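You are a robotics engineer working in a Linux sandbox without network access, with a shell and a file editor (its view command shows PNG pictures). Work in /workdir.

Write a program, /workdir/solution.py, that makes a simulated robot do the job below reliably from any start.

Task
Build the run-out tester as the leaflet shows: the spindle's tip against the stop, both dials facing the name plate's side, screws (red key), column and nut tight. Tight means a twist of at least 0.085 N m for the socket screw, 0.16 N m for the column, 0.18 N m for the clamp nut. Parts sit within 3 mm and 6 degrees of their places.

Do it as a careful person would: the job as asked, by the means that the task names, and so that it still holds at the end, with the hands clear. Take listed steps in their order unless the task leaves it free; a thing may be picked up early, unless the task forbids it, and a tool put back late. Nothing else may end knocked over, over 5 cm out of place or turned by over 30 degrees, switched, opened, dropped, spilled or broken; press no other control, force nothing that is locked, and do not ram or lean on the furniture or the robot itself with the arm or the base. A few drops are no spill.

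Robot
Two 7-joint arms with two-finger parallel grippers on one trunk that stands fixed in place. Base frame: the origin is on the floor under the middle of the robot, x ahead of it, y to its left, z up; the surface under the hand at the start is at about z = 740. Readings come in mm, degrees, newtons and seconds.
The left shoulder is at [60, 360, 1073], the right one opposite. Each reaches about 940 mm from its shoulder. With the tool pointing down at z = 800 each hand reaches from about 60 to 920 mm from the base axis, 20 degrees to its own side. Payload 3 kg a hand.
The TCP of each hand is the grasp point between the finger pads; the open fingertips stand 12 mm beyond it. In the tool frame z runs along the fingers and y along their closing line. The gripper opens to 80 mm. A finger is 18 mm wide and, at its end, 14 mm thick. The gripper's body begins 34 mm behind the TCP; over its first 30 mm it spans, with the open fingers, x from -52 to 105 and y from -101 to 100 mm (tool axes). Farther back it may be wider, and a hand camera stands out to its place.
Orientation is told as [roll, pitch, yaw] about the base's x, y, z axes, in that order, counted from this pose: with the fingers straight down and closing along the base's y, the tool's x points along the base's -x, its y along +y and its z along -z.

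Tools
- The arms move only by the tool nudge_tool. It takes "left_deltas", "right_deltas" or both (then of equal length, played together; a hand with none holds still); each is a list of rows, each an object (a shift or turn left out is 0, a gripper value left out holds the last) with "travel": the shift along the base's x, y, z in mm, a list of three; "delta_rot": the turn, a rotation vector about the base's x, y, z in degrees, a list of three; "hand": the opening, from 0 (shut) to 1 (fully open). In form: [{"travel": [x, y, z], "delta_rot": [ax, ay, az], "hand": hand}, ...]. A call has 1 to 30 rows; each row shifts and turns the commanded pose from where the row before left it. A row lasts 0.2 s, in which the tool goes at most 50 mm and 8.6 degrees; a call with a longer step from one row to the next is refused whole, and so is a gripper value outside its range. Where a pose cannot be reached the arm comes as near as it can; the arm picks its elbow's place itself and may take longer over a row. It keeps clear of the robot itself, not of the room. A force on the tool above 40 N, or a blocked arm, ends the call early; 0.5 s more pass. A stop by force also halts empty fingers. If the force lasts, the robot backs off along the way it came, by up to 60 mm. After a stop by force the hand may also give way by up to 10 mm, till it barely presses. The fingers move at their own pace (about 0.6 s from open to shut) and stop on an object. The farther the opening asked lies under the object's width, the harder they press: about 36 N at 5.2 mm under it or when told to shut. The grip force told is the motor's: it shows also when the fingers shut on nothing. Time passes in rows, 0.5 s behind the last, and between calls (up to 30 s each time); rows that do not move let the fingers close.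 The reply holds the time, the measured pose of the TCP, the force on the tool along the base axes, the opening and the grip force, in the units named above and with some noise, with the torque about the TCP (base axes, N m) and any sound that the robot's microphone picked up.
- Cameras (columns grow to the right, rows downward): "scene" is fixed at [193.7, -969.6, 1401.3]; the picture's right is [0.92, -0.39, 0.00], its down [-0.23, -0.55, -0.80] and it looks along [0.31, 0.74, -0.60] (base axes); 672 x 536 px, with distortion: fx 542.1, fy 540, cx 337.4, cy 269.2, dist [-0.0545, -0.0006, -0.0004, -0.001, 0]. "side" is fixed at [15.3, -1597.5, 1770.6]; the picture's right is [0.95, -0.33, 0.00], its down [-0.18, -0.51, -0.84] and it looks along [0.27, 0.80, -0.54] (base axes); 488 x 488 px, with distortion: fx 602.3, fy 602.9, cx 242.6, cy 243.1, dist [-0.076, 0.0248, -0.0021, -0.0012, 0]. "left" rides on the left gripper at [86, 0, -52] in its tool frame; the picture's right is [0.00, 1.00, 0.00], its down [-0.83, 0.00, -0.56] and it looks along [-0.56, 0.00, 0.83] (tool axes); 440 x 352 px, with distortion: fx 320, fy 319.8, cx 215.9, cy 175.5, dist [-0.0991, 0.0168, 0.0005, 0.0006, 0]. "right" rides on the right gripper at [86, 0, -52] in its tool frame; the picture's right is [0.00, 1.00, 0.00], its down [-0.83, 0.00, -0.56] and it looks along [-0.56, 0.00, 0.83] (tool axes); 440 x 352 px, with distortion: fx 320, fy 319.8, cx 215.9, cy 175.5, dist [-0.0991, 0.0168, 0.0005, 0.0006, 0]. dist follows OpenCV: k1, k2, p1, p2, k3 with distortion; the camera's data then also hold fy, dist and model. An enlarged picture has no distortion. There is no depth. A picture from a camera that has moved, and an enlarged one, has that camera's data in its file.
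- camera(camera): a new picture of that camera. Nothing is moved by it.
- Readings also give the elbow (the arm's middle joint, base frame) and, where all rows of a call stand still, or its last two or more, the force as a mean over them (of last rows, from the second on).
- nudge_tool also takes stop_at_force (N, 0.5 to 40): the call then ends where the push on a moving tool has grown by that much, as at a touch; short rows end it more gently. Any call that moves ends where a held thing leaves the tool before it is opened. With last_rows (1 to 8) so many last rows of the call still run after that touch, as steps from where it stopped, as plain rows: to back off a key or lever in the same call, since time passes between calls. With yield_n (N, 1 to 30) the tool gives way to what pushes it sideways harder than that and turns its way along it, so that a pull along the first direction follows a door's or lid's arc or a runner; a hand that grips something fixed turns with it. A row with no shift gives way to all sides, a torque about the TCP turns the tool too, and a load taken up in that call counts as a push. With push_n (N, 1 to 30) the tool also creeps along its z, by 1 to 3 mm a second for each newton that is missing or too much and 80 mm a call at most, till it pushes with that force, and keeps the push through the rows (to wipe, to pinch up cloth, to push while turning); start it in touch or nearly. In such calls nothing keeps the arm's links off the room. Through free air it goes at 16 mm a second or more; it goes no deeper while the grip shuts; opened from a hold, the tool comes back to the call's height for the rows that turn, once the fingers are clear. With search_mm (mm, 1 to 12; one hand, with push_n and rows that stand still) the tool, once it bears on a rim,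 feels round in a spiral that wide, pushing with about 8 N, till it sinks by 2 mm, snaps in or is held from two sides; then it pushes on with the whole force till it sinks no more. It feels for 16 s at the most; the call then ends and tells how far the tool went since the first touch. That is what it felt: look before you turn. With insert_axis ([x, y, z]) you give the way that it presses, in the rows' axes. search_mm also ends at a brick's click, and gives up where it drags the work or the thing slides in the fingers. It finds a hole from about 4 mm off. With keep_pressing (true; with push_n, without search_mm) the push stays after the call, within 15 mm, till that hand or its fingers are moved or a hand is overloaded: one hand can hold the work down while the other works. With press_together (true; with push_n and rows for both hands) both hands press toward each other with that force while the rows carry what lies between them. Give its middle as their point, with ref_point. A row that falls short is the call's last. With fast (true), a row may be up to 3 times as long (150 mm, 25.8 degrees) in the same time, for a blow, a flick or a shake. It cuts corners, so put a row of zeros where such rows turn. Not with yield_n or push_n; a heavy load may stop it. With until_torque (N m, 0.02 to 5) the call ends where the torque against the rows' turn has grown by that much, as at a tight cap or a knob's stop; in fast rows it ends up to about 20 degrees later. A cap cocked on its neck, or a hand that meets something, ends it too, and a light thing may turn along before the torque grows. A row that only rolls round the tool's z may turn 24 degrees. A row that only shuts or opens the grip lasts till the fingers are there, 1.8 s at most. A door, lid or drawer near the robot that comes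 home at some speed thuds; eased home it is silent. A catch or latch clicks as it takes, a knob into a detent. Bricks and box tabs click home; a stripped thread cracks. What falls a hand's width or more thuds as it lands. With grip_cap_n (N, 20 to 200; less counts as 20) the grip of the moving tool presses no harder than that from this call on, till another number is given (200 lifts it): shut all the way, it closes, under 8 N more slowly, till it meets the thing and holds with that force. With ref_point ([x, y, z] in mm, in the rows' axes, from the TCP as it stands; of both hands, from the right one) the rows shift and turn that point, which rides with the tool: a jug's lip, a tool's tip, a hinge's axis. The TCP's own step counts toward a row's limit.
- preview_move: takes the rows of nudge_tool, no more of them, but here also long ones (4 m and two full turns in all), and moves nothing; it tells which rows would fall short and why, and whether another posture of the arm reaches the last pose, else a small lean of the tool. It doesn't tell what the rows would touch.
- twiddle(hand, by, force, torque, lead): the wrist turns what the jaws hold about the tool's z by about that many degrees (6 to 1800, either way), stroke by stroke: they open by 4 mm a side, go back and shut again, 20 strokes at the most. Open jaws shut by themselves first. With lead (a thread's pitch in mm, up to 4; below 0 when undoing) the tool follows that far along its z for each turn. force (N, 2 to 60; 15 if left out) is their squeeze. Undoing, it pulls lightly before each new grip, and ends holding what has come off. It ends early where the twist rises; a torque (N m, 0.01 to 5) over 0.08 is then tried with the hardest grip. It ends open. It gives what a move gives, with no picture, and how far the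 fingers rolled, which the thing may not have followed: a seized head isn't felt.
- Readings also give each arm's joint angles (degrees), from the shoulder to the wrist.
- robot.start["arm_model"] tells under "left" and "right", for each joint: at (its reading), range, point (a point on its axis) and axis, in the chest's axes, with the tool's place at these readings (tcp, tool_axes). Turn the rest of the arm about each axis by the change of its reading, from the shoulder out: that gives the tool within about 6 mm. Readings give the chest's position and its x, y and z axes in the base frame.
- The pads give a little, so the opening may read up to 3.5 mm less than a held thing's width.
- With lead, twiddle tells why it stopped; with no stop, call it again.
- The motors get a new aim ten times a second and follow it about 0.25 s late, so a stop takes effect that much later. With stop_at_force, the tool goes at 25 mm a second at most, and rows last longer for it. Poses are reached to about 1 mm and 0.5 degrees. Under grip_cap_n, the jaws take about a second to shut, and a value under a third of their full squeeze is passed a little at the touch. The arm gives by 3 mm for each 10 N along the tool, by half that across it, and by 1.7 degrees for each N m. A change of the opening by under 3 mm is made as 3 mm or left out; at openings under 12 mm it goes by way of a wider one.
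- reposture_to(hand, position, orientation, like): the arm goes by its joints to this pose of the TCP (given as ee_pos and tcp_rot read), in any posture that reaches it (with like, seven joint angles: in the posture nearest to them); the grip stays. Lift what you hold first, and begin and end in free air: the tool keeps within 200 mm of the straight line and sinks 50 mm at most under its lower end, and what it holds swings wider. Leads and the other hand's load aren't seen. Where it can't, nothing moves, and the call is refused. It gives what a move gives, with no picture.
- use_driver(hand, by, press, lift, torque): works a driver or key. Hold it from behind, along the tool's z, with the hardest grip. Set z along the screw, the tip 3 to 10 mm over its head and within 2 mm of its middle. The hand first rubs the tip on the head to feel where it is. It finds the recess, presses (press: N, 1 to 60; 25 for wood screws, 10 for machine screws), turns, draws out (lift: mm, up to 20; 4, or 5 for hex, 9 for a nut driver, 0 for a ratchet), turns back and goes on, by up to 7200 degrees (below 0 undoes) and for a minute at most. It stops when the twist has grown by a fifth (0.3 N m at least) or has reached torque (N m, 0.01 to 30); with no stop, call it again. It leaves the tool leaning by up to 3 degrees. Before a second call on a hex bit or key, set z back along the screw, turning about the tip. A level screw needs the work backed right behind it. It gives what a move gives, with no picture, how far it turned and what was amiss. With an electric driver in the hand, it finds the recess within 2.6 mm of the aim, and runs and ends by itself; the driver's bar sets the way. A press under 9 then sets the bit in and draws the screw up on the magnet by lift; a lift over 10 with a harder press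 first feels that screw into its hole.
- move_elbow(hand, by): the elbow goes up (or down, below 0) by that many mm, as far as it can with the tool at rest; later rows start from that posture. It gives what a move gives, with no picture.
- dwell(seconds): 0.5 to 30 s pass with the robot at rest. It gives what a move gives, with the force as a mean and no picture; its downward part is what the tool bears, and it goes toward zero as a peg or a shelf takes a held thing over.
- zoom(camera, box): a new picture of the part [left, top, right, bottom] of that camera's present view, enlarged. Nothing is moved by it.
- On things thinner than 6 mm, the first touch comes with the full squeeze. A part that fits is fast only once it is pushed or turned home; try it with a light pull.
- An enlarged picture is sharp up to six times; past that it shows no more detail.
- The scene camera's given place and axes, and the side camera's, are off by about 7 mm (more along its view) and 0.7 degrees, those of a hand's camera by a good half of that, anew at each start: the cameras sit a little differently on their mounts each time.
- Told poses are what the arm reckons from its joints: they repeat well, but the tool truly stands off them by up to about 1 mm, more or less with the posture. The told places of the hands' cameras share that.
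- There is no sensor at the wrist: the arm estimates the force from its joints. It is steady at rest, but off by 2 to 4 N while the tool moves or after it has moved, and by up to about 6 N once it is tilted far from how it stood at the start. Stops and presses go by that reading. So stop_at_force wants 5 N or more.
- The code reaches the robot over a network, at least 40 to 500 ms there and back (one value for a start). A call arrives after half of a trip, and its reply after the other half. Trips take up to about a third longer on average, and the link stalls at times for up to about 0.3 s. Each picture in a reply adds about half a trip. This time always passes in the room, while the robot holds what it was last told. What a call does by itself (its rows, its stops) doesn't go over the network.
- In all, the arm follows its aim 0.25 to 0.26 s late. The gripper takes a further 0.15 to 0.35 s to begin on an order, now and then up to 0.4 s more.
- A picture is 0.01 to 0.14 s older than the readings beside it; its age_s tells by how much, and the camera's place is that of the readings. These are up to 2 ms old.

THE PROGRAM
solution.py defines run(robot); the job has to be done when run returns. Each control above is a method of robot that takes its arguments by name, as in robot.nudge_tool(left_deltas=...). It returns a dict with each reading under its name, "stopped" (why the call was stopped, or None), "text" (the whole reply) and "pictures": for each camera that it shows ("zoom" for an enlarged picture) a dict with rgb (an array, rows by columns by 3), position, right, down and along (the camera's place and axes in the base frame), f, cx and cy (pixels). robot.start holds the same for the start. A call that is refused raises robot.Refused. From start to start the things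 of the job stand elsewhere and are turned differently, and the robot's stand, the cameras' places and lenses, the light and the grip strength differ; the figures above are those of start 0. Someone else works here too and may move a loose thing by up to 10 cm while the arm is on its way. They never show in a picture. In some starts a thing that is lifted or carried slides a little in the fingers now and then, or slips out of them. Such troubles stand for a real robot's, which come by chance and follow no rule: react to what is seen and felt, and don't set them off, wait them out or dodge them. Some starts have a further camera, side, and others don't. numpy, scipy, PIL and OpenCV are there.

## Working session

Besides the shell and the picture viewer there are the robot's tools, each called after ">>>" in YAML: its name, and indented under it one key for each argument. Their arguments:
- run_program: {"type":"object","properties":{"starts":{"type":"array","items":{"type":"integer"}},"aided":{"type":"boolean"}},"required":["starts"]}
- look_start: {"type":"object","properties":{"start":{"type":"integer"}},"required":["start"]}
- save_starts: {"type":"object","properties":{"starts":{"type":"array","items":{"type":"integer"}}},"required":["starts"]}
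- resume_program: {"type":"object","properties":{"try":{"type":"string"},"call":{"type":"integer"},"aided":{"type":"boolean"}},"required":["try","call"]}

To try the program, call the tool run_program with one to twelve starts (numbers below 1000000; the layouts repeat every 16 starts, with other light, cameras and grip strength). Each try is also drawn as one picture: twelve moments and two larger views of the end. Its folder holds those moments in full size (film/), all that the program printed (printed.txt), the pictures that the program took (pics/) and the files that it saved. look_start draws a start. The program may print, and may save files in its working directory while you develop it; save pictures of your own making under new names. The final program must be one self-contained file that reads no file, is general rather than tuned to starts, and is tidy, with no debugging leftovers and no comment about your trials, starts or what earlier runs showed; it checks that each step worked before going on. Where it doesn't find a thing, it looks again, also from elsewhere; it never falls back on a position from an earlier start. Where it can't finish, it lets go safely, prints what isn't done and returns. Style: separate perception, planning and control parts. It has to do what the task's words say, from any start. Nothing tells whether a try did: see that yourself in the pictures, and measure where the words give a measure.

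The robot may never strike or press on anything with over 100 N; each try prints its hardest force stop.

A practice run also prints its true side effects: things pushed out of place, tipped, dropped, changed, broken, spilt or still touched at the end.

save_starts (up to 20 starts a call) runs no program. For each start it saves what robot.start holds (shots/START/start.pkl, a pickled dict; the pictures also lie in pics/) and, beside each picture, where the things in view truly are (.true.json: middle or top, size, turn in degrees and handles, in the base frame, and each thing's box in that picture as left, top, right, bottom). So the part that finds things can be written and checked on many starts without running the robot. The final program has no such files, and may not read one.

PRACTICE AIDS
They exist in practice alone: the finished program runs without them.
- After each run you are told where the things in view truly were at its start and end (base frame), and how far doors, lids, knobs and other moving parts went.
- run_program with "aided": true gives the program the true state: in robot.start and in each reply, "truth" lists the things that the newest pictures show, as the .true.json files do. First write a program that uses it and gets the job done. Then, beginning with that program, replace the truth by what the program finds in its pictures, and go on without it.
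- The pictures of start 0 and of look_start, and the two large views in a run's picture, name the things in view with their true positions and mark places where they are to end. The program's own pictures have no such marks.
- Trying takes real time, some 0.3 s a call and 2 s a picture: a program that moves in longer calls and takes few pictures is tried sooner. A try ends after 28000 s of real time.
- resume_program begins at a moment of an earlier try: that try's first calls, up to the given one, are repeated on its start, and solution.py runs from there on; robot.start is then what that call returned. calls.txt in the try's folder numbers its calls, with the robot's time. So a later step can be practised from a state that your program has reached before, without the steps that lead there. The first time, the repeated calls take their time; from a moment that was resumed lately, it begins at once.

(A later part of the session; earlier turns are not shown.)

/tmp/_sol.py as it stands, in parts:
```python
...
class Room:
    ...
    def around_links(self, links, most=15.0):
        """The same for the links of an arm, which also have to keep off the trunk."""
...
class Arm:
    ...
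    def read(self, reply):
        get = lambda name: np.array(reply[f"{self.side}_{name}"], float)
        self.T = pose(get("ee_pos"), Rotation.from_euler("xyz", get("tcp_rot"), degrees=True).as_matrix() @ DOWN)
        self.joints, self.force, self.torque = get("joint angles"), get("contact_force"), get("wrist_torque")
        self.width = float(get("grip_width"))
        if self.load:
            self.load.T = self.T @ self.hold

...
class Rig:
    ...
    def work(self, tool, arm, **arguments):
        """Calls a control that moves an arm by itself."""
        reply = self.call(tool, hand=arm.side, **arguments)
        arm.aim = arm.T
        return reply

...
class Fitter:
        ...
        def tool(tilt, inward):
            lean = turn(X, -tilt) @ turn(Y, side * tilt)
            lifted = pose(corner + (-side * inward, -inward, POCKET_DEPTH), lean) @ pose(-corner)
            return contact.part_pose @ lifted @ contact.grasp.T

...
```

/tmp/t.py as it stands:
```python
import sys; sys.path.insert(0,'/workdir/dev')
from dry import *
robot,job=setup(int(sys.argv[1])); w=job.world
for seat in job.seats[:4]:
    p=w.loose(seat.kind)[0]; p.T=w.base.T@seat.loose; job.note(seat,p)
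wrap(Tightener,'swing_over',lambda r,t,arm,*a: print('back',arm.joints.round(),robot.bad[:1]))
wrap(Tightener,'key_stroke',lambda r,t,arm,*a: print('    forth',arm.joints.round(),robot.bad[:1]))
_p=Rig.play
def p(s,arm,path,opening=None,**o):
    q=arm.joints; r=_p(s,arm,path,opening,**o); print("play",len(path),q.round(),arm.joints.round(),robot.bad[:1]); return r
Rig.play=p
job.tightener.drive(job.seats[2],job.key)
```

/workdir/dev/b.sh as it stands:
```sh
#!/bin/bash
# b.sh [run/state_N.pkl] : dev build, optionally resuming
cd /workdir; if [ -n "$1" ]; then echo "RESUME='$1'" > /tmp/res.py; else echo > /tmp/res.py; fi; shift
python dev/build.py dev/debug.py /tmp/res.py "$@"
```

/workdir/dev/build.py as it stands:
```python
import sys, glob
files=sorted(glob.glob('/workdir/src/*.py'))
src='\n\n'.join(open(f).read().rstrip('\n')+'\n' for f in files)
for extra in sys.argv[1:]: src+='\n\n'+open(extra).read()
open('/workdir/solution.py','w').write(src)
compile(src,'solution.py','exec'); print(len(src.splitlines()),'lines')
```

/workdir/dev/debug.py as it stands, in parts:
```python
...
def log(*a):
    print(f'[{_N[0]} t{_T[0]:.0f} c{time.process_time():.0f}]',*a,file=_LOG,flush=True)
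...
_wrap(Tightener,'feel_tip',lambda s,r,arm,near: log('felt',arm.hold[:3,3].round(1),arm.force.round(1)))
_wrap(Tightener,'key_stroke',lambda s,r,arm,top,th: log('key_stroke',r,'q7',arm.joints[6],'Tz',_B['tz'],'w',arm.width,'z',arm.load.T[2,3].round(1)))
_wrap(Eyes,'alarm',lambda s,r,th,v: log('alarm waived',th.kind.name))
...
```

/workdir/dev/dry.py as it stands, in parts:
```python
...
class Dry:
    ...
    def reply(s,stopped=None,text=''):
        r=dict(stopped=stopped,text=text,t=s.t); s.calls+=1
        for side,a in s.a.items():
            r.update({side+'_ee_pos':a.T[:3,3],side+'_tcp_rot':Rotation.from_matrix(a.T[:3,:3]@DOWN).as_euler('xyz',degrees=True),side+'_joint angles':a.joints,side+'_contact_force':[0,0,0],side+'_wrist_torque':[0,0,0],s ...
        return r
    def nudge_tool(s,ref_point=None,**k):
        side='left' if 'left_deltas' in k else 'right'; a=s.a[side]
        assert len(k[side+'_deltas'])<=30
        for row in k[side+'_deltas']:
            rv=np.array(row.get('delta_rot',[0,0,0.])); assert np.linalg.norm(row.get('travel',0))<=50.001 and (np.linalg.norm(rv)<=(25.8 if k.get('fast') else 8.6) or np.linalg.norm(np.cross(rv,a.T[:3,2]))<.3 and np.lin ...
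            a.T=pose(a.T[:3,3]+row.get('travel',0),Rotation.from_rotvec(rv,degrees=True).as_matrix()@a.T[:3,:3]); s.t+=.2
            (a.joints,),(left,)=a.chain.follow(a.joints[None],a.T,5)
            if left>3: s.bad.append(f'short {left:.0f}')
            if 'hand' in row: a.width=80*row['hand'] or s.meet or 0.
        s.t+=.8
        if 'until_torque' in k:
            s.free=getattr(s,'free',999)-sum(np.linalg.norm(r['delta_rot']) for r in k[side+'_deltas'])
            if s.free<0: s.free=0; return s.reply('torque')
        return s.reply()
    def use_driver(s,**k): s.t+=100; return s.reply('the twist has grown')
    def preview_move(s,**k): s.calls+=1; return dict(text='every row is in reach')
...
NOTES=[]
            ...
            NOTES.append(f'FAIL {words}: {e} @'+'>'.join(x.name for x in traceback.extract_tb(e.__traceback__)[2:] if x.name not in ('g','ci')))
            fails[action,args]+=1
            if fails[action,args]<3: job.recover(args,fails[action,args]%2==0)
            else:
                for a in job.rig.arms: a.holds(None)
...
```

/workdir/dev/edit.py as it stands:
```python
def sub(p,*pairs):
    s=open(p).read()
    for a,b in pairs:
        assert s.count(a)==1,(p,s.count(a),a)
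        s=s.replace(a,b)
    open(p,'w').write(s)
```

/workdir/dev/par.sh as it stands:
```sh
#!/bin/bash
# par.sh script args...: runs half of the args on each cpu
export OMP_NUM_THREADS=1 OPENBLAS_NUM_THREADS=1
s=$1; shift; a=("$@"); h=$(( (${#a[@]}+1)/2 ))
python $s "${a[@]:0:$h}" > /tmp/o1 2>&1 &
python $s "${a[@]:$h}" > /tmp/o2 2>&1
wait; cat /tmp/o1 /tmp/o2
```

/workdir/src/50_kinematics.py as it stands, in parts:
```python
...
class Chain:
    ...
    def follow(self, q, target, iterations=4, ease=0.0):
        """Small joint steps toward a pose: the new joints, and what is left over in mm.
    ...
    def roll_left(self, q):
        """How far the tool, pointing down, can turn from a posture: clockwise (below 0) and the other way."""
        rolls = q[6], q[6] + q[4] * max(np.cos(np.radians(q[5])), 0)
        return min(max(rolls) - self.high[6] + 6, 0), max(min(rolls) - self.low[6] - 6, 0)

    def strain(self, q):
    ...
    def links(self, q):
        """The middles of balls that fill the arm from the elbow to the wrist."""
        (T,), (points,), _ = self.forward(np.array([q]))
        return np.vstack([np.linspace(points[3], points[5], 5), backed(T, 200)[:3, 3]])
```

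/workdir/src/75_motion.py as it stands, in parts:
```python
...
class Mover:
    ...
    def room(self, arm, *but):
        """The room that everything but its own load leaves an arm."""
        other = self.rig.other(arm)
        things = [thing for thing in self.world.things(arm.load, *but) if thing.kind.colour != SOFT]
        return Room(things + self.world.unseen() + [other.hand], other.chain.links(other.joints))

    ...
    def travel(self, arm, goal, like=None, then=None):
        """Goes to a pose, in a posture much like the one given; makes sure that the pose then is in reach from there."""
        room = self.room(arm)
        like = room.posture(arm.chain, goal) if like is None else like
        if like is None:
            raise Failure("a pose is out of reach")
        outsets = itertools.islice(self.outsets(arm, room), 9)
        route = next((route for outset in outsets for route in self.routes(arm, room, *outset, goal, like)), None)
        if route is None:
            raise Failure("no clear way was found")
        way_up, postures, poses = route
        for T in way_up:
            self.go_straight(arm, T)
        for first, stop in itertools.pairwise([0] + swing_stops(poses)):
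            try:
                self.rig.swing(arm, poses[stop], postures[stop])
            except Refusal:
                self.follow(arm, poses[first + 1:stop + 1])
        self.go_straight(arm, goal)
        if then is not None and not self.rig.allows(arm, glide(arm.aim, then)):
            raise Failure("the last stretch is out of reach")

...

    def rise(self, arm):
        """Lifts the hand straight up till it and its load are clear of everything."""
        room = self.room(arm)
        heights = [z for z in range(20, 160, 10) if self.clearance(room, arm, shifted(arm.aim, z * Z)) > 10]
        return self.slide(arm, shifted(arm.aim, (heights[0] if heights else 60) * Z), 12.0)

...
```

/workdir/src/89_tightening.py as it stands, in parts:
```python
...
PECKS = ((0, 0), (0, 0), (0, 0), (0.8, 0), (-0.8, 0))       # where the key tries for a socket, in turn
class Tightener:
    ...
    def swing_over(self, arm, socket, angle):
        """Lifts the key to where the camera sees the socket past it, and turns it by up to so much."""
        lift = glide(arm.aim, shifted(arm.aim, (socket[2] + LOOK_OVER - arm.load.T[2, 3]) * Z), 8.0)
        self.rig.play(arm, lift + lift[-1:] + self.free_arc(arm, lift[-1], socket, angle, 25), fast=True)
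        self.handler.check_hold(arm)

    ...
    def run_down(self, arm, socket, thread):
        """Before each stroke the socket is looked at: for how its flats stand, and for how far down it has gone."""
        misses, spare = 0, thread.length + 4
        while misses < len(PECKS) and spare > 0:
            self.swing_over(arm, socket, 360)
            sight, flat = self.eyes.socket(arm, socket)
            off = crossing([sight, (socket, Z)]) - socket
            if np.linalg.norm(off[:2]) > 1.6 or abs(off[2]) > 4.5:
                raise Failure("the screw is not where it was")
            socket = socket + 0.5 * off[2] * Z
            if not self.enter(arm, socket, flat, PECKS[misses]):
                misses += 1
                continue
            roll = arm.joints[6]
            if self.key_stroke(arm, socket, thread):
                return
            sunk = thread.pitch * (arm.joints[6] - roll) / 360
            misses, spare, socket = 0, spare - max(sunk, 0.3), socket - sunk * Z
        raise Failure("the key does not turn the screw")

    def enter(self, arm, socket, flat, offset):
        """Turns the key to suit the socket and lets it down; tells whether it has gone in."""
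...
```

```bash
cd /workdir && python - <<'E'
import sys; sys.path.insert(0,'dev')
from edit import sub
sub('src/50_kinematics.py',
('''        return min(max(rolls) - self.high[6] + 6, 0), max(min(rolls) - self.low[6] - 6, 0)
''','''        rising, falling = max(self.high[6] - max(rolls) - 6, 0), max(min(rolls) - self.low[6] - 6, 0)
        return (-rising, falling) if self.axes[6] @ self.tool[:3, 2] > 0 else (-falling, rising)
'''))
sub('src/89_tightening.py',
('''            self.swing_over(arm, socket, 360)
''','''            self.swing_over(arm, socket, 360)
            self.mover.straighten(arm)
'''),
('''            if not self.enter(arm, socket, flat, PECKS[misses]):''','''            if not self.enter(arm, socket + off * (1, 1, 0), flat, PECKS[misses]):'''),
('thread.pitch * (arm.joints[6] - roll) / 360','thread.pitch * abs(arm.joints[6] - roll) / 360'))
sub('src/75_motion.py',
('''    def rise(self, arm):''','''    def straighten(self, arm):
        """Brings an elbow back up that has drifted to the side, as it does in long turns of the tool."""
        if abs(arm.joints[2]) > 30:
            self.rig.work("move_elbow", arm, by=150)

    def rise(self, arm):'''),
('''        room = self.room(arm)
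        like = room.posture''','''        room = self.room(arm)
        if room.around_links(arm.chain.links(arm.joints)) < 0:
            self.straighten(arm)
        like = room.posture'''))
s=open('dev/dry.py').read()
s=s.replace("    def use_driver(","""    def move_elbow(s,hand,by):
        a=s.a[hand]; a.joints=a.chain.follow(a.chain.follow(a.joints[None],a.T,12,ease=1.0)[0],a.T)[0][0]; s.t+=2; return s.reply()
    def use_driver(""")
s=s.replace("            fails[action,args]+=1\n","            fails[action,args]+=1\n            if sum(fails.values())>5: print(NOTES[-1],'GIVE UP'); break\n")
open('dev/dry.py','w').write(s)
s=open('dev/debug.py').read()
s=s.replace("log('key_stroke',r,'q7',arm.joints[6],","log('key_stroke',r,arm.joints.round(),")
open('dev/debug.py','w').write(s)
E
python /tmp/t.py 0 2>&1 | grep "^back\|forth" | cut -c1-100 | head -20; time C=12 dev/par.sh dev/dry.py $(seq 0 15) 2>&1 | grep -v "aside\|None$\|steady [0-9]*s [lr]" | cut -c1-170 | head -70
```

```text
back [ 76.  32. -25. 102.  17.  49. -37.] []
back [ 95.  41. -48. 101.  36.  55.  91.] []
    forth [  16.   41.   44.  101.  -35.   52. -177.] []
back [ 58.  30.  -5. 103.   3.  48.  90.] []
    forth [  14.   42.   46.  101.  -37.   53. -177.] []
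back [ 56.  30.  -2. 103.   2.  48.  90.] []
    forth [  13.   44.   48.  101.  -39.   54. -176.] []
back [ 54.  30.  -0. 103.   0.  48.  90.] []
    forth [  12.   45.   49.  101.  -41.   54. -175.] []
back [ 52.  30.   2. 103.  -1.  47.  90.] []
    forth [  10.   46.   51.  101.  -43.   55. -174.] []
back [ 50.  30.   4. 103.  -3.  47.  90.] []
    forth [   9.   47.   53.  100.  -45.   56. -173.] []
back [ 48.  30.   6. 103.  -4.  47.  90.] []
    forth [   8.   48.   54.  100.  -46.   57. -172.] []
back [ 47.  30.   8. 103.  -5.  47.  90.] []
    forth [   7.   50.   56.  100.  -48.   58. -173.] []
== layout 0
   sim 1289s calls 713 pics 111 repost 114 cpu 79
== layout 1
   FAIL tighten the socket screw: the key does not turn the screw @drive>run_down
   FAIL tighten the socket screw: the key does not turn the screw @drive>run_down
   FAIL tighten the socket screw: the key does not turn the screw @drive>run_down
   sim 1837s calls 976 pics 175 repost 132 cpu 72
== layout 2
   sim 1344s calls 754 pics 113 repost 122 cpu 60
== layout 3
   FAIL tighten the socket screw: the key does not turn the screw @drive>run_down
   FAIL tighten the socket screw: the key does not turn the screw @drive>run_down
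   FAIL tighten the socket screw: the key does not turn the screw @drive>run_down
   sim 1840s calls 982 pics 173 repost 136 cpu 100
== layout 4
   FAIL tighten the socket screw: the key does not turn the screw @drive>run_down
   FAIL tighten the socket screw: the key does not turn the screw @drive>run_down
   FAIL tighten the socket screw: the key does not turn the screw @drive>run_down
   sim 1791s calls 947 pics 171 repost 125 cpu 55
== layout 5
   FAIL tighten the socket screw: the key does not turn the screw @drive>run_down
   FAIL tighten the socket screw: the key does not turn the screw @drive>run_down
   FAIL tighten the socket screw: the key does not turn the screw @drive>run_down
   strokes clamp nut right 67.5
   sim 1817s calls 999 pics 169 repost 128 cpu 71
== layout 6
   plan socket screw tilt82 5s 13.0 l w10 o22 lean37 c1.1 | l w10 o22 lean45 c9.8
   sim 1257s calls 705 pics 113 repost 104 cpu 55
== layout 7
   sim 1207s calls 701 pics 112 repost 101 cpu 39
== layout 8
   sim 1309s calls 732 pics 117 repost 113 cpu 56
== layout 9
   sim 1214s calls 689 pics 111 repost 103 cpu 56
== layout 10
   FAIL tighten the socket screw: the key does not turn the screw @drive>run_down
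   FAIL tighten the socket screw: the key does not turn the screw @drive>run_down
   FAIL tighten the socket screw: the key does not turn the screw @drive>run_down
   sim 1819s calls 966 pics 169 repost 141 cpu 86
== layout 11
   sim 1340s calls 753 pics 113 repost 119 cpu 74
== layout 12
   plan socket screw tilt82 6s 15.3 l w10 o17 lean22 c2.7 | l w10 o22 lean60 c11.1
   sim 1308s calls 732 pics 114 repost 104 cpu 84
== layout 13
   FAIL tighten the socket screw: the key does not turn the screw @drive>run_down
   FAIL tighten the socket screw: the key does not turn the screw @drive>run_down
   FAIL tighten the socket screw: the key does not turn the screw @drive>run_down
   sim 1842s calls 979 pics 174 repost 131 cpu 64
== layout 14
   sim 1294s calls 721 pics 116 repost 103 cpu 56
== layout 15
   sim 1193s calls 663 pics 109 repost 94 cpu 42
real	8m53.004s
user	17m22.690s
sys	0m0.524s
```

```bash
cd /workdir && python - <<'E'
s=open('dev/dry.py').read()
s=s.replace("        assert len(k[side+'_deltas'])<=30\n","        assert len(k[side+'_deltas'])<=30\n        if 'until_torque' in k and getattr(s,'free',999)==0: return s.reply('torque')\n")
open('dev/dry.py','w').write(s)
E
time C=12 dev/par.sh dev/dry.py 1 3 10 13 2>&1 | grep -v "aside\|None$\|steady [0-9]*s [lr]" | cut -c1-170 | head -30
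dev/b.sh ""
```

```text
== layout 1
   sim 1220s calls 705 pics 113 repost 108 cpu 66
== layout 3
   sim 1253s calls 728 pics 114 repost 115 cpu 100
== layout 10
   sim 1312s calls 752 pics 118 repost 125 cpu 85
== layout 13
   sim 1272s calls 742 pics 117 repost 114 cpu 62
3527 lines
real	2m46.874s
user	5m12.356s
sys	0m0.235s
```

```bash
cd /workdir && ls && wc -l solution.py src/* && cat dev/b.sh
```

```text
data
dev
pics
runs
shots
solution.py
src
start0
  3527 solution.py
    12 src/00_head.py
   311 src/10_geometry.py
   187 src/20_models.py
    78 src/25_leaflet.py
   199 src/30_view.py
   121 src/35_fit.py
   360 src/40_search.py
    21 src/45_socket.py
   117 src/50_kinematics.py
   179 src/55_world.py
   452 src/60_grasps.py
   110 src/70_control.py
   152 src/75_motion.py
   440 src/80_looking.py
   154 src/85_handling.py
   125 src/88_fitting.py
   177 src/89_tightening.py
   173 src/90_task.py
  6895 total
#!/bin/bash
# b.sh [run/state_N.pkl] : dev build, optionally resuming
cd /workdir; if [ -n "$1" ]; then echo "RESUME='$1'" > /tmp/res.py; else echo > /tmp/res.py; fi; shift
python dev/build.py dev/debug.py /tmp/res.py "$@"
```

>>> run_program:
  starts: [83,85,86,90,91,93,84]

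```text
start 83: the program ran to its end; ended at 1788 s after 932 calls; force stops 1, the hardest at 40 N; side effects: none; picture: runs/038_start83/film.png
truly, at the start (base frame, mm): tester base middle [383.0, -37.0, 751.0], turned 88.0 degrees; vee block middle [468.0, 422.0, 763.0], turned -154.0 degrees; vee block middle [285.0, 228.0, 767.0], turned -16.0 degrees; end stop middle [442.0, 242.0, 782.0], turned -93.0 degrees; guide rod middle [439.0, 182.0, 800.0], turned -93.0 degrees; test spindle middle [528.0, 263.0, 770.0], turned 40.0 degrees; height sleeve middle [530.0, -156.0, 754.0], turned -176.0 degrees; gauge arm middle [343.0, -288.0, 766.0], turned -175.0 degrees; thrust washer middle [388.0, -371.0, 754.0], turned -95.0 degrees; dial indicator middle [495.0, -267.0, 759.0], turned 51.0 degrees; dial indicator middle [544.0, -444.0, 759.0], turned 41.0 degrees; socket screw middle [421.0, 352.0, 754.0], turned 169.0 degrees; socket screw middle [489.0, 291.0, 754.0], turned 3.0 degrees; column middle [401.0, -426.0, 761.0], turned -12.0 degrees; clamp nut middle [329.0, -468.0, 760.0], turned 158.0 degrees; run-out tester leaflet middle [731.0, -370.0, 873.0], turned -88.0 degrees
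truly, at the end (base frame, mm): tester base middle [382.0, -37.0, 751.0], turned 88.0 degrees; vee block middle [414.0, -89.0, 774.0], turned 88.0 degrees; vee block middle [417.0, 0.0, 774.0], turned 88.0 degrees; end stop middle [402.0, -111.0, 774.0], turned -97.0 degrees; guide rod middle [368.0, -43.0, 798.0], turned 144.0 degrees; test spindle middle [405.0, -35.0, 790.0], turned 178.0 degrees; height sleeve middle [335.0, -42.0, 802.0], turned -78.0 degrees; gauge arm middle [366.0, -43.0, 831.0], turned 87.0 degrees; thrust washer middle [519.0, -50.0, 744.0], turned 1.0 degrees; dial indicator middle [495.0, -267.0, 759.0], turned 51.0 degrees; dial indicator middle [544.0, -444.0, 759.0], turned 41.0 degrees; socket screw middle [435.0, -1.0, 762.0], turned -145.0 degrees; socket screw middle [432.0, -89.0, 762.0], turned -143.0 degrees; column middle [334.0, -42.0, 806.0], turned 51.0 degrees; clamp nut middle [329.0, -468.0, 760.0], turned 158.0 degrees
Could not tighten the column: the column did not get tight.
Could not put in the sleeve: the sleeve did not go in.
Could not put in the sleeve: the sleeve did not go in.
Could not put in the gauge arm: the gauge arm did not go in.
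Could not put in the washer: the washer did not go in.
Could not put in the washer: the washer did not go in.
Could not put in the washer: the washer did not go in.
Could not put in the washer: the washer did not go in.
Could not put in the washer: the washer did not go in.
Could not put in the washer: the washer did not go in.
Not done: put in the washer; put in the clamp nut; tighten the clamp nut; put in the dial; put in the dial; check the finished tester.

start 85: the program ran to its end; ended at 3002 s after 1669 calls; force stops 1, the hardest at 40 N; side effects: none; picture: runs/038_start85/film.png
truly, at the start (base frame, mm): tester base middle [425.0, 64.0, 751.0], turned -59.0 degrees; vee block middle [339.0, 422.0, 767.0], turned 3.0 degrees; vee block middle [356.0, 503.0, 767.0], turned -55.0 degrees; end stop middle [471.0, 347.0, 782.0], turned -93.0 degrees; guide rod middle [468.0, 287.0, 800.0], turned -93.0 degrees; test spindle middle [557.0, 367.0, 770.0], turned 39.0 degrees; height sleeve middle [436.0, -410.0, 754.0], turned 4.0 degrees; gauge arm middle [366.0, -178.0, 766.0], turned -180.0 degrees; thrust washer middle [490.0, -106.0, 754.0], turned -95.0 degrees; dial indicator middle [427.0, -274.0, 759.0], turned -21.0 degrees; dial indicator middle [538.0, -350.0, 759.0], turned -155.0 degrees; socket screw middle [524.0, 462.0, 754.0], turned 86.0 degrees; socket screw middle [525.0, 430.0, 754.0], turned 1.0 degrees; column middle [478.0, -311.0, 807.0], turned -90.0 degrees; clamp nut middle [305.0, -379.0, 754.0], turned 123.0 degrees; red tee key middle [353.0, 292.0, 806.0], turned -93.0 degrees
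truly, at the end (base frame, mm): tester base middle [426.0, 64.0, 751.0], turned -59.0 degrees; vee block middle [417.0, 14.0, 774.0], turned -59.0 degrees; vee block middle [371.0, 89.0, 774.0], turned -59.0 degrees; end stop middle [369.0, 114.0, 774.0], turned 27.0 degrees; guide rod middle [435.0, 77.0, 798.0], turned 41.0 degrees; test spindle middle [408.0, 50.0, 790.0], turned 31.0 degrees; height sleeve middle [464.0, 94.0, 799.0], turned 136.0 degrees; gauge arm middle [436.0, 77.0, 830.0], turned -60.0 degrees; thrust washer middle [464.0, 94.0, 840.0], turned 114.0 degrees; dial indicator middle [392.0, 78.0, 842.0], turned -58.0 degrees; dial indicator middle [660.0, -570.0, 749.0], turned 176.0 degrees; socket screw middle [402.0, 5.0, 762.0], turned -107.0 degrees; socket screw middle [356.0, 80.0, 762.0], turned -67.0 degrees; column middle [464.0, 94.0, 803.0], turned 153.0 degrees; clamp nut middle [463.0, 94.0, 854.0], turned -133.0 degrees; gauge board middle [458.0, -231.0, 768.0], turned -90.0 degrees
Could not put in the vee block: the vee block has slipped out.
Could not put in the socket screw: the socket screw has slipped out.
Could not put in the socket screw: the socket screw is not where it was.
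Could not put the key back: the key did not go in.
Could not put in the sleeve: the sleeve has slipped out.
Could not put in the clamp nut: the right arm did not arrive.
Could not put in the dial: the right arm did not arrive (stopped (right hand): the held thing left the tool; the commanded pose is now the measured one).
Could not put in the dial: the dial was not found.
ABORTED

start 86: the program ran to its end; ended at 3005 s after 1833 calls; force stops 0; side effects: none; picture: runs/038_start86/film.png
truly, at the start (base frame, mm): tester base middle [561.0, -5.0, 751.0], turned -175.0 degrees; vee block middle [389.0, 191.0, 767.0], turned 57.0 degrees; vee block middle [539.0, 463.0, 767.0], turned 18.0 degrees; end stop middle [542.0, 299.0, 782.0], turned -83.0 degrees; guide rod middle [549.0, 239.0, 800.0], turned -83.0 degrees; test spindle middle [623.0, 334.0, 770.0], turned -174.0 degrees; height sleeve middle [483.0, -406.0, 775.0], turned -61.0 degrees; gauge arm middle [423.0, -260.0, 766.0], turned 180.0 degrees; thrust washer middle [370.0, -134.0, 744.0], turned 105.0 degrees; dial indicator middle [686.0, -302.0, 756.0], turned 105.0 degrees; dial indicator middle [359.0, -254.0, 760.0], turned 114.0 degrees; socket screw middle [574.0, 392.0, 754.0], turned 134.0 degrees; socket screw middle [470.0, 326.0, 754.0], turned -163.0 degrees; column middle [563.0, -435.0, 761.0], turned -122.0 degrees; clamp nut middle [386.0, -385.0, 760.0], turned -22.0 degrees; red tee key middle [435.0, 225.0, 806.0], turned -83.0 degrees
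truly, at the end (base frame, mm): tester base middle [561.0, -5.0, 751.0], turned -175.0 degrees; vee block middle [520.0, 25.0, 774.0], turned -175.0 degrees; vee block middle [608.0, 33.0, 774.0], turned -175.0 degrees; end stop middle [631.0, 23.0, 774.0], turned -77.0 degrees; guide rod middle [568.0, -19.0, 798.0], turned 106.0 degrees; test spindle middle [558.0, 16.0, 797.0], turned 67.0 degrees; height sleeve middle [485.0, -407.0, 775.0], turned -60.0 degrees; gauge arm middle [424.0, -261.0, 766.0], turned 179.0 degrees; thrust washer middle [370.0, -134.0, 744.0], turned 105.0 degrees; dial indicator middle [686.0, -302.0, 756.0], turned 105.0 degrees; dial indicator middle [358.0, -257.0, 761.0], turned 107.0 degrees; socket screw middle [518.0, 42.0, 762.0], turned -119.0 degrees; socket screw middle [606.0, 50.0, 762.0], turned 44.0 degrees; column middle [441.0, -669.0, 752.0], turned -13.0 degrees; clamp nut middle [450.0, -375.0, 760.0], turned -23.0 degrees; gauge board middle [516.0, -315.0, 768.0], turned -88.0 degrees
Could not put in the vee block: the left arm did not arrive (stopped (left hand): the held thing left the tool; the commanded pose is now the measured one).
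Could not put in the vee block: the vee block has slipped out.
Could not tighten the socket screw: the key does not turn the screw.
Could not put in the column: the right arm did not arrive.
Could not put in the column: the column was not found.
Could not put in the column: the column was not found.
Could not put in the column: the column was not found.
ABORTED

start 90: the program ran to its end; ended at 1545 s after 1028 calls; force stops 0; side effects: none; picture: runs/038_start90/film.png
truly, at the start (base frame, mm): tester base middle [437.0, -49.0, 751.0], turned -146.0 degrees; vee block middle [367.0, 374.0, 767.0], turned -74.0 degrees; vee block middle [578.0, 308.0, 763.0], turned 78.0 degrees; end stop middle [432.0, 248.0, 782.0], turned -87.0 degrees; guide rod middle [435.0, 188.0, 800.0], turned -87.0 degrees; test spindle middle [516.0, 278.0, 770.0], turned 109.0 degrees; height sleeve middle [274.0, -370.0, 775.0], turned -44.0 degrees; gauge arm middle [317.0, -289.0, 766.0], turned 176.0 degrees; thrust washer middle [421.0, -479.0, 754.0], turned 44.0 degrees; dial indicator middle [273.0, -154.0, 749.0], turned 149.0 degrees; dial indicator middle [457.0, -392.0, 764.0], turned 18.0 degrees; socket screw middle [446.0, 387.0, 754.0], turned 31.0 degrees; socket screw middle [350.0, 289.0, 754.0], turned -115.0 degrees; column middle [476.0, -426.0, 761.0], turned 17.0 degrees; clamp nut middle [360.0, -397.0, 760.0], turned -57.0 degrees; navy work t-shirt middle [692.0, 53.0, 784.0], its own corners (two of the hem, then the upper outer ends) [[598.0, 44.0, 743.0], [702.0, 71.0, 742.0], [611.0, -76.0, 752.0], [623.0, 112.0, 741.0]], the middle of its top edge [802.0, 20.0, 745.0], 12% lying open
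truly, at the end (base frame, mm): tester base middle [437.0, -48.0, 751.0], turned -146.0 degrees; vee block middle [460.0, 8.0, 774.0], turned -147.0 degrees; vee block middle [387.0, -41.0, 774.0], turned -146.0 degrees; end stop middle [485.0, 11.0, 774.0], turned 23.0 degrees; guide rod middle [450.0, -56.0, 798.0], turned 180.0 degrees; test spindle middle [423.0, -31.0, 790.0], turned 124.0 degrees; height sleeve middle [468.0, -84.0, 799.0], turned 18.0 degrees; gauge arm middle [450.0, -58.0, 830.0], turned -146.0 degrees; thrust washer middle [469.0, -85.0, 840.0], turned -106.0 degrees; dial indicator middle [410.0, -39.0, 842.0], turned -146.0 degrees; dial indicator middle [448.0, -13.0, 842.0], turned -147.0 degrees; socket screw middle [450.0, 22.0, 762.0], turned 167.0 degrees; socket screw middle [377.0, -26.0, 762.0], turned 69.0 degrees; column middle [469.0, -84.0, 803.0], turned -136.0 degrees; clamp nut middle [469.0, -84.0, 854.0], turned -113.0 degrees
The run-out tester is built.

start 91: the program ran to its end; ended at 2170 s after 1335 calls; force stops 1, the hardest at 40 N; side effects: none; picture: runs/038_start91/film.png
truly, at the start (base frame, mm): tester base middle [444.0, 46.0, 751.0], turned -163.0 degrees; vee block middle [261.0, 524.0, 747.0], turned -32.0 degrees; vee block middle [396.0, 515.0, 762.0], turned 175.0 degrees; end stop middle [434.0, 333.0, 782.0], turned -89.0 degrees; guide rod middle [435.0, 273.0, 800.0], turned -89.0 degrees; test spindle middle [519.0, 359.0, 770.0], turned 43.0 degrees; height sleeve middle [486.0, -388.0, 754.0], turned -1.0 degrees; gauge arm middle [314.0, -164.0, 766.0], turned 179.0 degrees; thrust washer middle [508.0, -97.0, 754.0], turned 103.0 degrees; dial indicator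 middle [478.0, -297.0, 759.0], turned 177.0 degrees; dial indicator middle [257.0, -389.0, 749.0], turned -113.0 degrees; socket screw middle [370.0, 384.0, 754.0], turned 114.0 degrees; column middle [391.0, -332.0, 761.0], turned 20.0 degrees; clamp nut middle [368.0, -270.0, 760.0], turned 158.0 degrees; red tee key middle [320.0, 271.0, 806.0], turned -89.0 degrees; navy work t-shirt middle [692.0, 153.0, 784.0], its own corners (two of the hem, then the upper outer ends) [[598.0, 144.0, 743.0], [702.0, 171.0, 742.0], [611.0, 24.0, 752.0], [623.0, 212.0, 741.0]], the middle of its top edge [802.0, 120.0, 745.0], 12% lying open
truly, at the end (base frame, mm): tester base middle [444.0, 45.0, 751.0], turned -163.0 degrees; vee block middle [482.0, 92.0, 774.0], turned -163.0 degrees; vee block middle [398.0, 66.0, 774.0], turned -164.0 degrees; end stop middle [507.0, 87.0, 774.0], turned -59.0 degrees; guide rod middle [454.0, 33.0, 798.0], turned 145.0 degrees; test spindle middle [434.0, 65.0, 790.0], turned -73.0 degrees; height sleeve middle [463.0, 1.0, 799.0], turned 107.0 degrees; gauge arm middle [454.0, 32.0, 830.0], turned -163.0 degrees; thrust washer middle [463.0, 0.0, 840.0], turned 119.0 degrees; dial indicator middle [421.0, 62.0, 842.0], turned -164.0 degrees; dial indicator middle [465.0, 75.0, 842.0], turned -164.0 degrees; socket screw middle [393.0, 83.0, 762.0], turned 76.0 degrees; socket screw middle [477.0, 108.0, 762.0], turned 45.0 degrees; column middle [463.0, 1.0, 803.0], turned 132.0 degrees; clamp nut middle [463.0, 1.0, 854.0], turned -78.0 degrees
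Could not tighten the socket screw: the key has slipped out.
Could not tighten the column: the column did not get tight.
Could not tighten the column: the column did not get tight.
Could not put in the dial: the dial was missed.
Could not put in the dial: the dial was missed.
Could not put in the dial: the dial was missed.
Could not put in the dial: the dial was missed.
Could not put in the dial: the dial was missed.
The run-out tester is built.

start 93: the program ran to its end; ended at 1602 s after 857 calls; force stops 0; side effects: none; picture: runs/038_start93/film.png
truly, at the start (base frame, mm): tester base middle [457.0, 20.0, 751.0], turned -14.0 degrees; vee block middle [479.0, 357.0, 767.0], turned 167.0 degrees; vee block middle [387.0, 460.0, 767.0], turned -147.0 degrees; end stop middle [435.0, 297.0, 782.0], turned -95.0 degrees; guide rod middle [429.0, 238.0, 800.0], turned -95.0 degrees; test spindle middle [522.0, 314.0, 770.0], turned 33.0 degrees; height sleeve middle [471.0, -198.0, 775.0], turned -26.0 degrees; gauge arm middle [340.0, -206.0, 766.0], turned 176.0 degrees; thrust washer middle [445.0, -422.0, 744.0], turned 79.0 degrees; dial indicator middle [621.0, -309.0, 749.0], turned 171.0 degrees; dial indicator middle [475.0, -352.0, 759.0], turned 17.0 degrees; socket screw middle [517.0, 457.0, 744.0], turned -83.0 degrees; column middle [530.0, -481.0, 751.0], turned 93.0 degrees; clamp nut middle [330.0, -376.0, 760.0], turned -23.0 degrees; navy work t-shirt middle [692.0, 103.0, 784.0], its own corners (two of the hem, then the upper outer ends) [[598.0, 94.0, 743.0], [702.0, 121.0, 742.0], [611.0, -26.0, 752.0], [623.0, 162.0, 741.0]], the middle of its top edge [802.0, 70.0, 745.0], 12% lying open; run-out tester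 leaflet middle [757.0, -337.0, 873.0], turned -84.0 degrees
truly, at the end (base frame, mm): tester base middle [457.0, 20.0, 751.0], turned -14.0 degrees; vee block middle [486.0, -22.0, 774.0], turned -14.0 degrees; vee block middle [401.0, -1.0, 774.0], turned -14.0 degrees; end stop middle [435.0, 297.0, 782.0], turned -95.0 degrees; guide rod middle [429.0, 238.0, 800.0], turned -95.0 degrees; test spindle middle [522.0, 314.0, 770.0], turned 174.0 degrees; height sleeve middle [471.0, -198.0, 775.0], turned -26.0 degrees; gauge arm middle [340.0, -206.0, 766.0], turned 176.0 degrees; thrust washer middle [445.0, -422.0, 744.0], turned 79.0 degrees; dial indicator middle [621.0, -309.0, 749.0], turned 171.0 degrees; dial indicator middle [475.0, -352.0, 759.0], turned 17.0 degrees; socket screw middle [517.0, 457.0, 744.0], turned -83.0 degrees; socket screw middle [563.0, 123.0, 744.0], turned 93.0 degrees; column middle [530.0, -481.0, 751.0], turned 93.0 degrees; clamp nut middle [330.0, -376.0, 760.0], turned -23.0 degrees
Could not put in the vee block: the vee block is not where it was.
Could not put in the socket screw: the socket screw is not where it was.
Could not put in the socket screw: the socket screw was missed.
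Could not put in the socket screw: the socket screw is not where it was.
Could not put in the socket screw: the socket screw is not where it was.
Could not put in the socket screw: the socket screw was missed.
Could not put in the socket screw: the socket screw is not where it was.
Not done: put in the socket screw; put in the socket screw; tighten the socket screw; tighten the socket screw; put in the guide rod; put in the end stop; put in the spindle; push the spindle against the stop; put in the column; tighten the column; put in the sleeve; put in the gauge arm; put in the washer; put in the clamp nut; tighten the clamp nut; put in the dial; put in the dial; check the finished tester.

start 84: the program ran to its end; ended at 2076 s after 1416 calls; force stops 2, the hardest at 40 N; side effects: none; picture: runs/038_start84/film.png
truly, at the start (base frame, mm): tester base middle [451.0, 73.0, 751.0], turned 9.0 degrees; vee block middle [308.0, 297.0, 757.0], turned 4.0 degrees; vee block middle [359.0, 392.0, 767.0], turned 3.0 degrees; end stop middle [505.0, 336.0, 782.0], turned -87.0 degrees; guide rod middle [509.0, 277.0, 800.0], turned -87.0 degrees; test spindle middle [589.0, 367.0, 770.0], turned 49.0 degrees; height sleeve middle [528.0, -274.0, 775.0], turned -147.0 degrees; gauge arm middle [399.0, -188.0, 766.0], turned 177.0 degrees; thrust washer middle [494.0, -82.0, 744.0], turned -156.0 degrees; dial indicator middle [285.0, -132.0, 749.0], turned 144.0 degrees; dial indicator middle [667.0, -95.0, 749.0], turned 46.0 degrees; socket screw middle [431.0, 450.0, 754.0], turned 108.0 degrees; socket screw middle [481.0, 410.0, 754.0], turned -137.0 degrees; column middle [407.0, -390.0, 756.0], turned -66.0 degrees; clamp nut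 middle [341.0, -365.0, 760.0], turned 141.0 degrees; red tee key middle [394.0, 270.0, 806.0], turned -87.0 degrees
truly, at the end (base frame, mm): tester base middle [450.0, 72.0, 751.0], turned 9.0 degrees; vee block middle [493.0, 45.0, 774.0], turned 9.0 degrees; vee block middle [406.0, 31.0, 774.0], turned 9.0 degrees; end stop middle [382.0, 39.0, 774.0], turned -75.0 degrees; guide rod middle [439.0, 85.0, 798.0], turned 133.0 degrees; test spindle middle [457.0, 51.0, 790.0], turned 99.0 degrees; height sleeve middle [437.0, 119.0, 799.0], turned 177.0 degrees; gauge arm middle [437.0, 86.0, 829.0], turned 1.0 degrees; thrust washer middle [436.0, 118.0, 841.0], turned -128.0 degrees; dial indicator middle [461.0, 48.0, 841.0], turned 9.0 degrees; dial indicator middle [414.0, 48.0, 838.0], turned 10.0 degrees; socket screw middle [495.0, 27.0, 762.0], turned -105.0 degrees; column middle [437.0, 118.0, 803.0], turned 51.0 degrees; clamp nut middle [437.0, 118.0, 855.0], turned -137.0 degrees
Could not put in the socket screw: the socket screw is not where it was.
Could not tighten the socket screw: the key does not turn the screw.
Could not tighten the socket screw: the key does not turn the screw.
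Could not tighten the column: the column did not get tight.
Could not tighten the clamp nut: the clamp nut did not get tight.
Could not put in the dial: the dial did not go in.
Could not put in the dial: the dial is not where it was.
Could not put in the dial: the dial was missed.
Could not put in the dial: the dial does not sit in its place.
Could not put in the dial: the dial did not go in.
The run-out tester is built.
```

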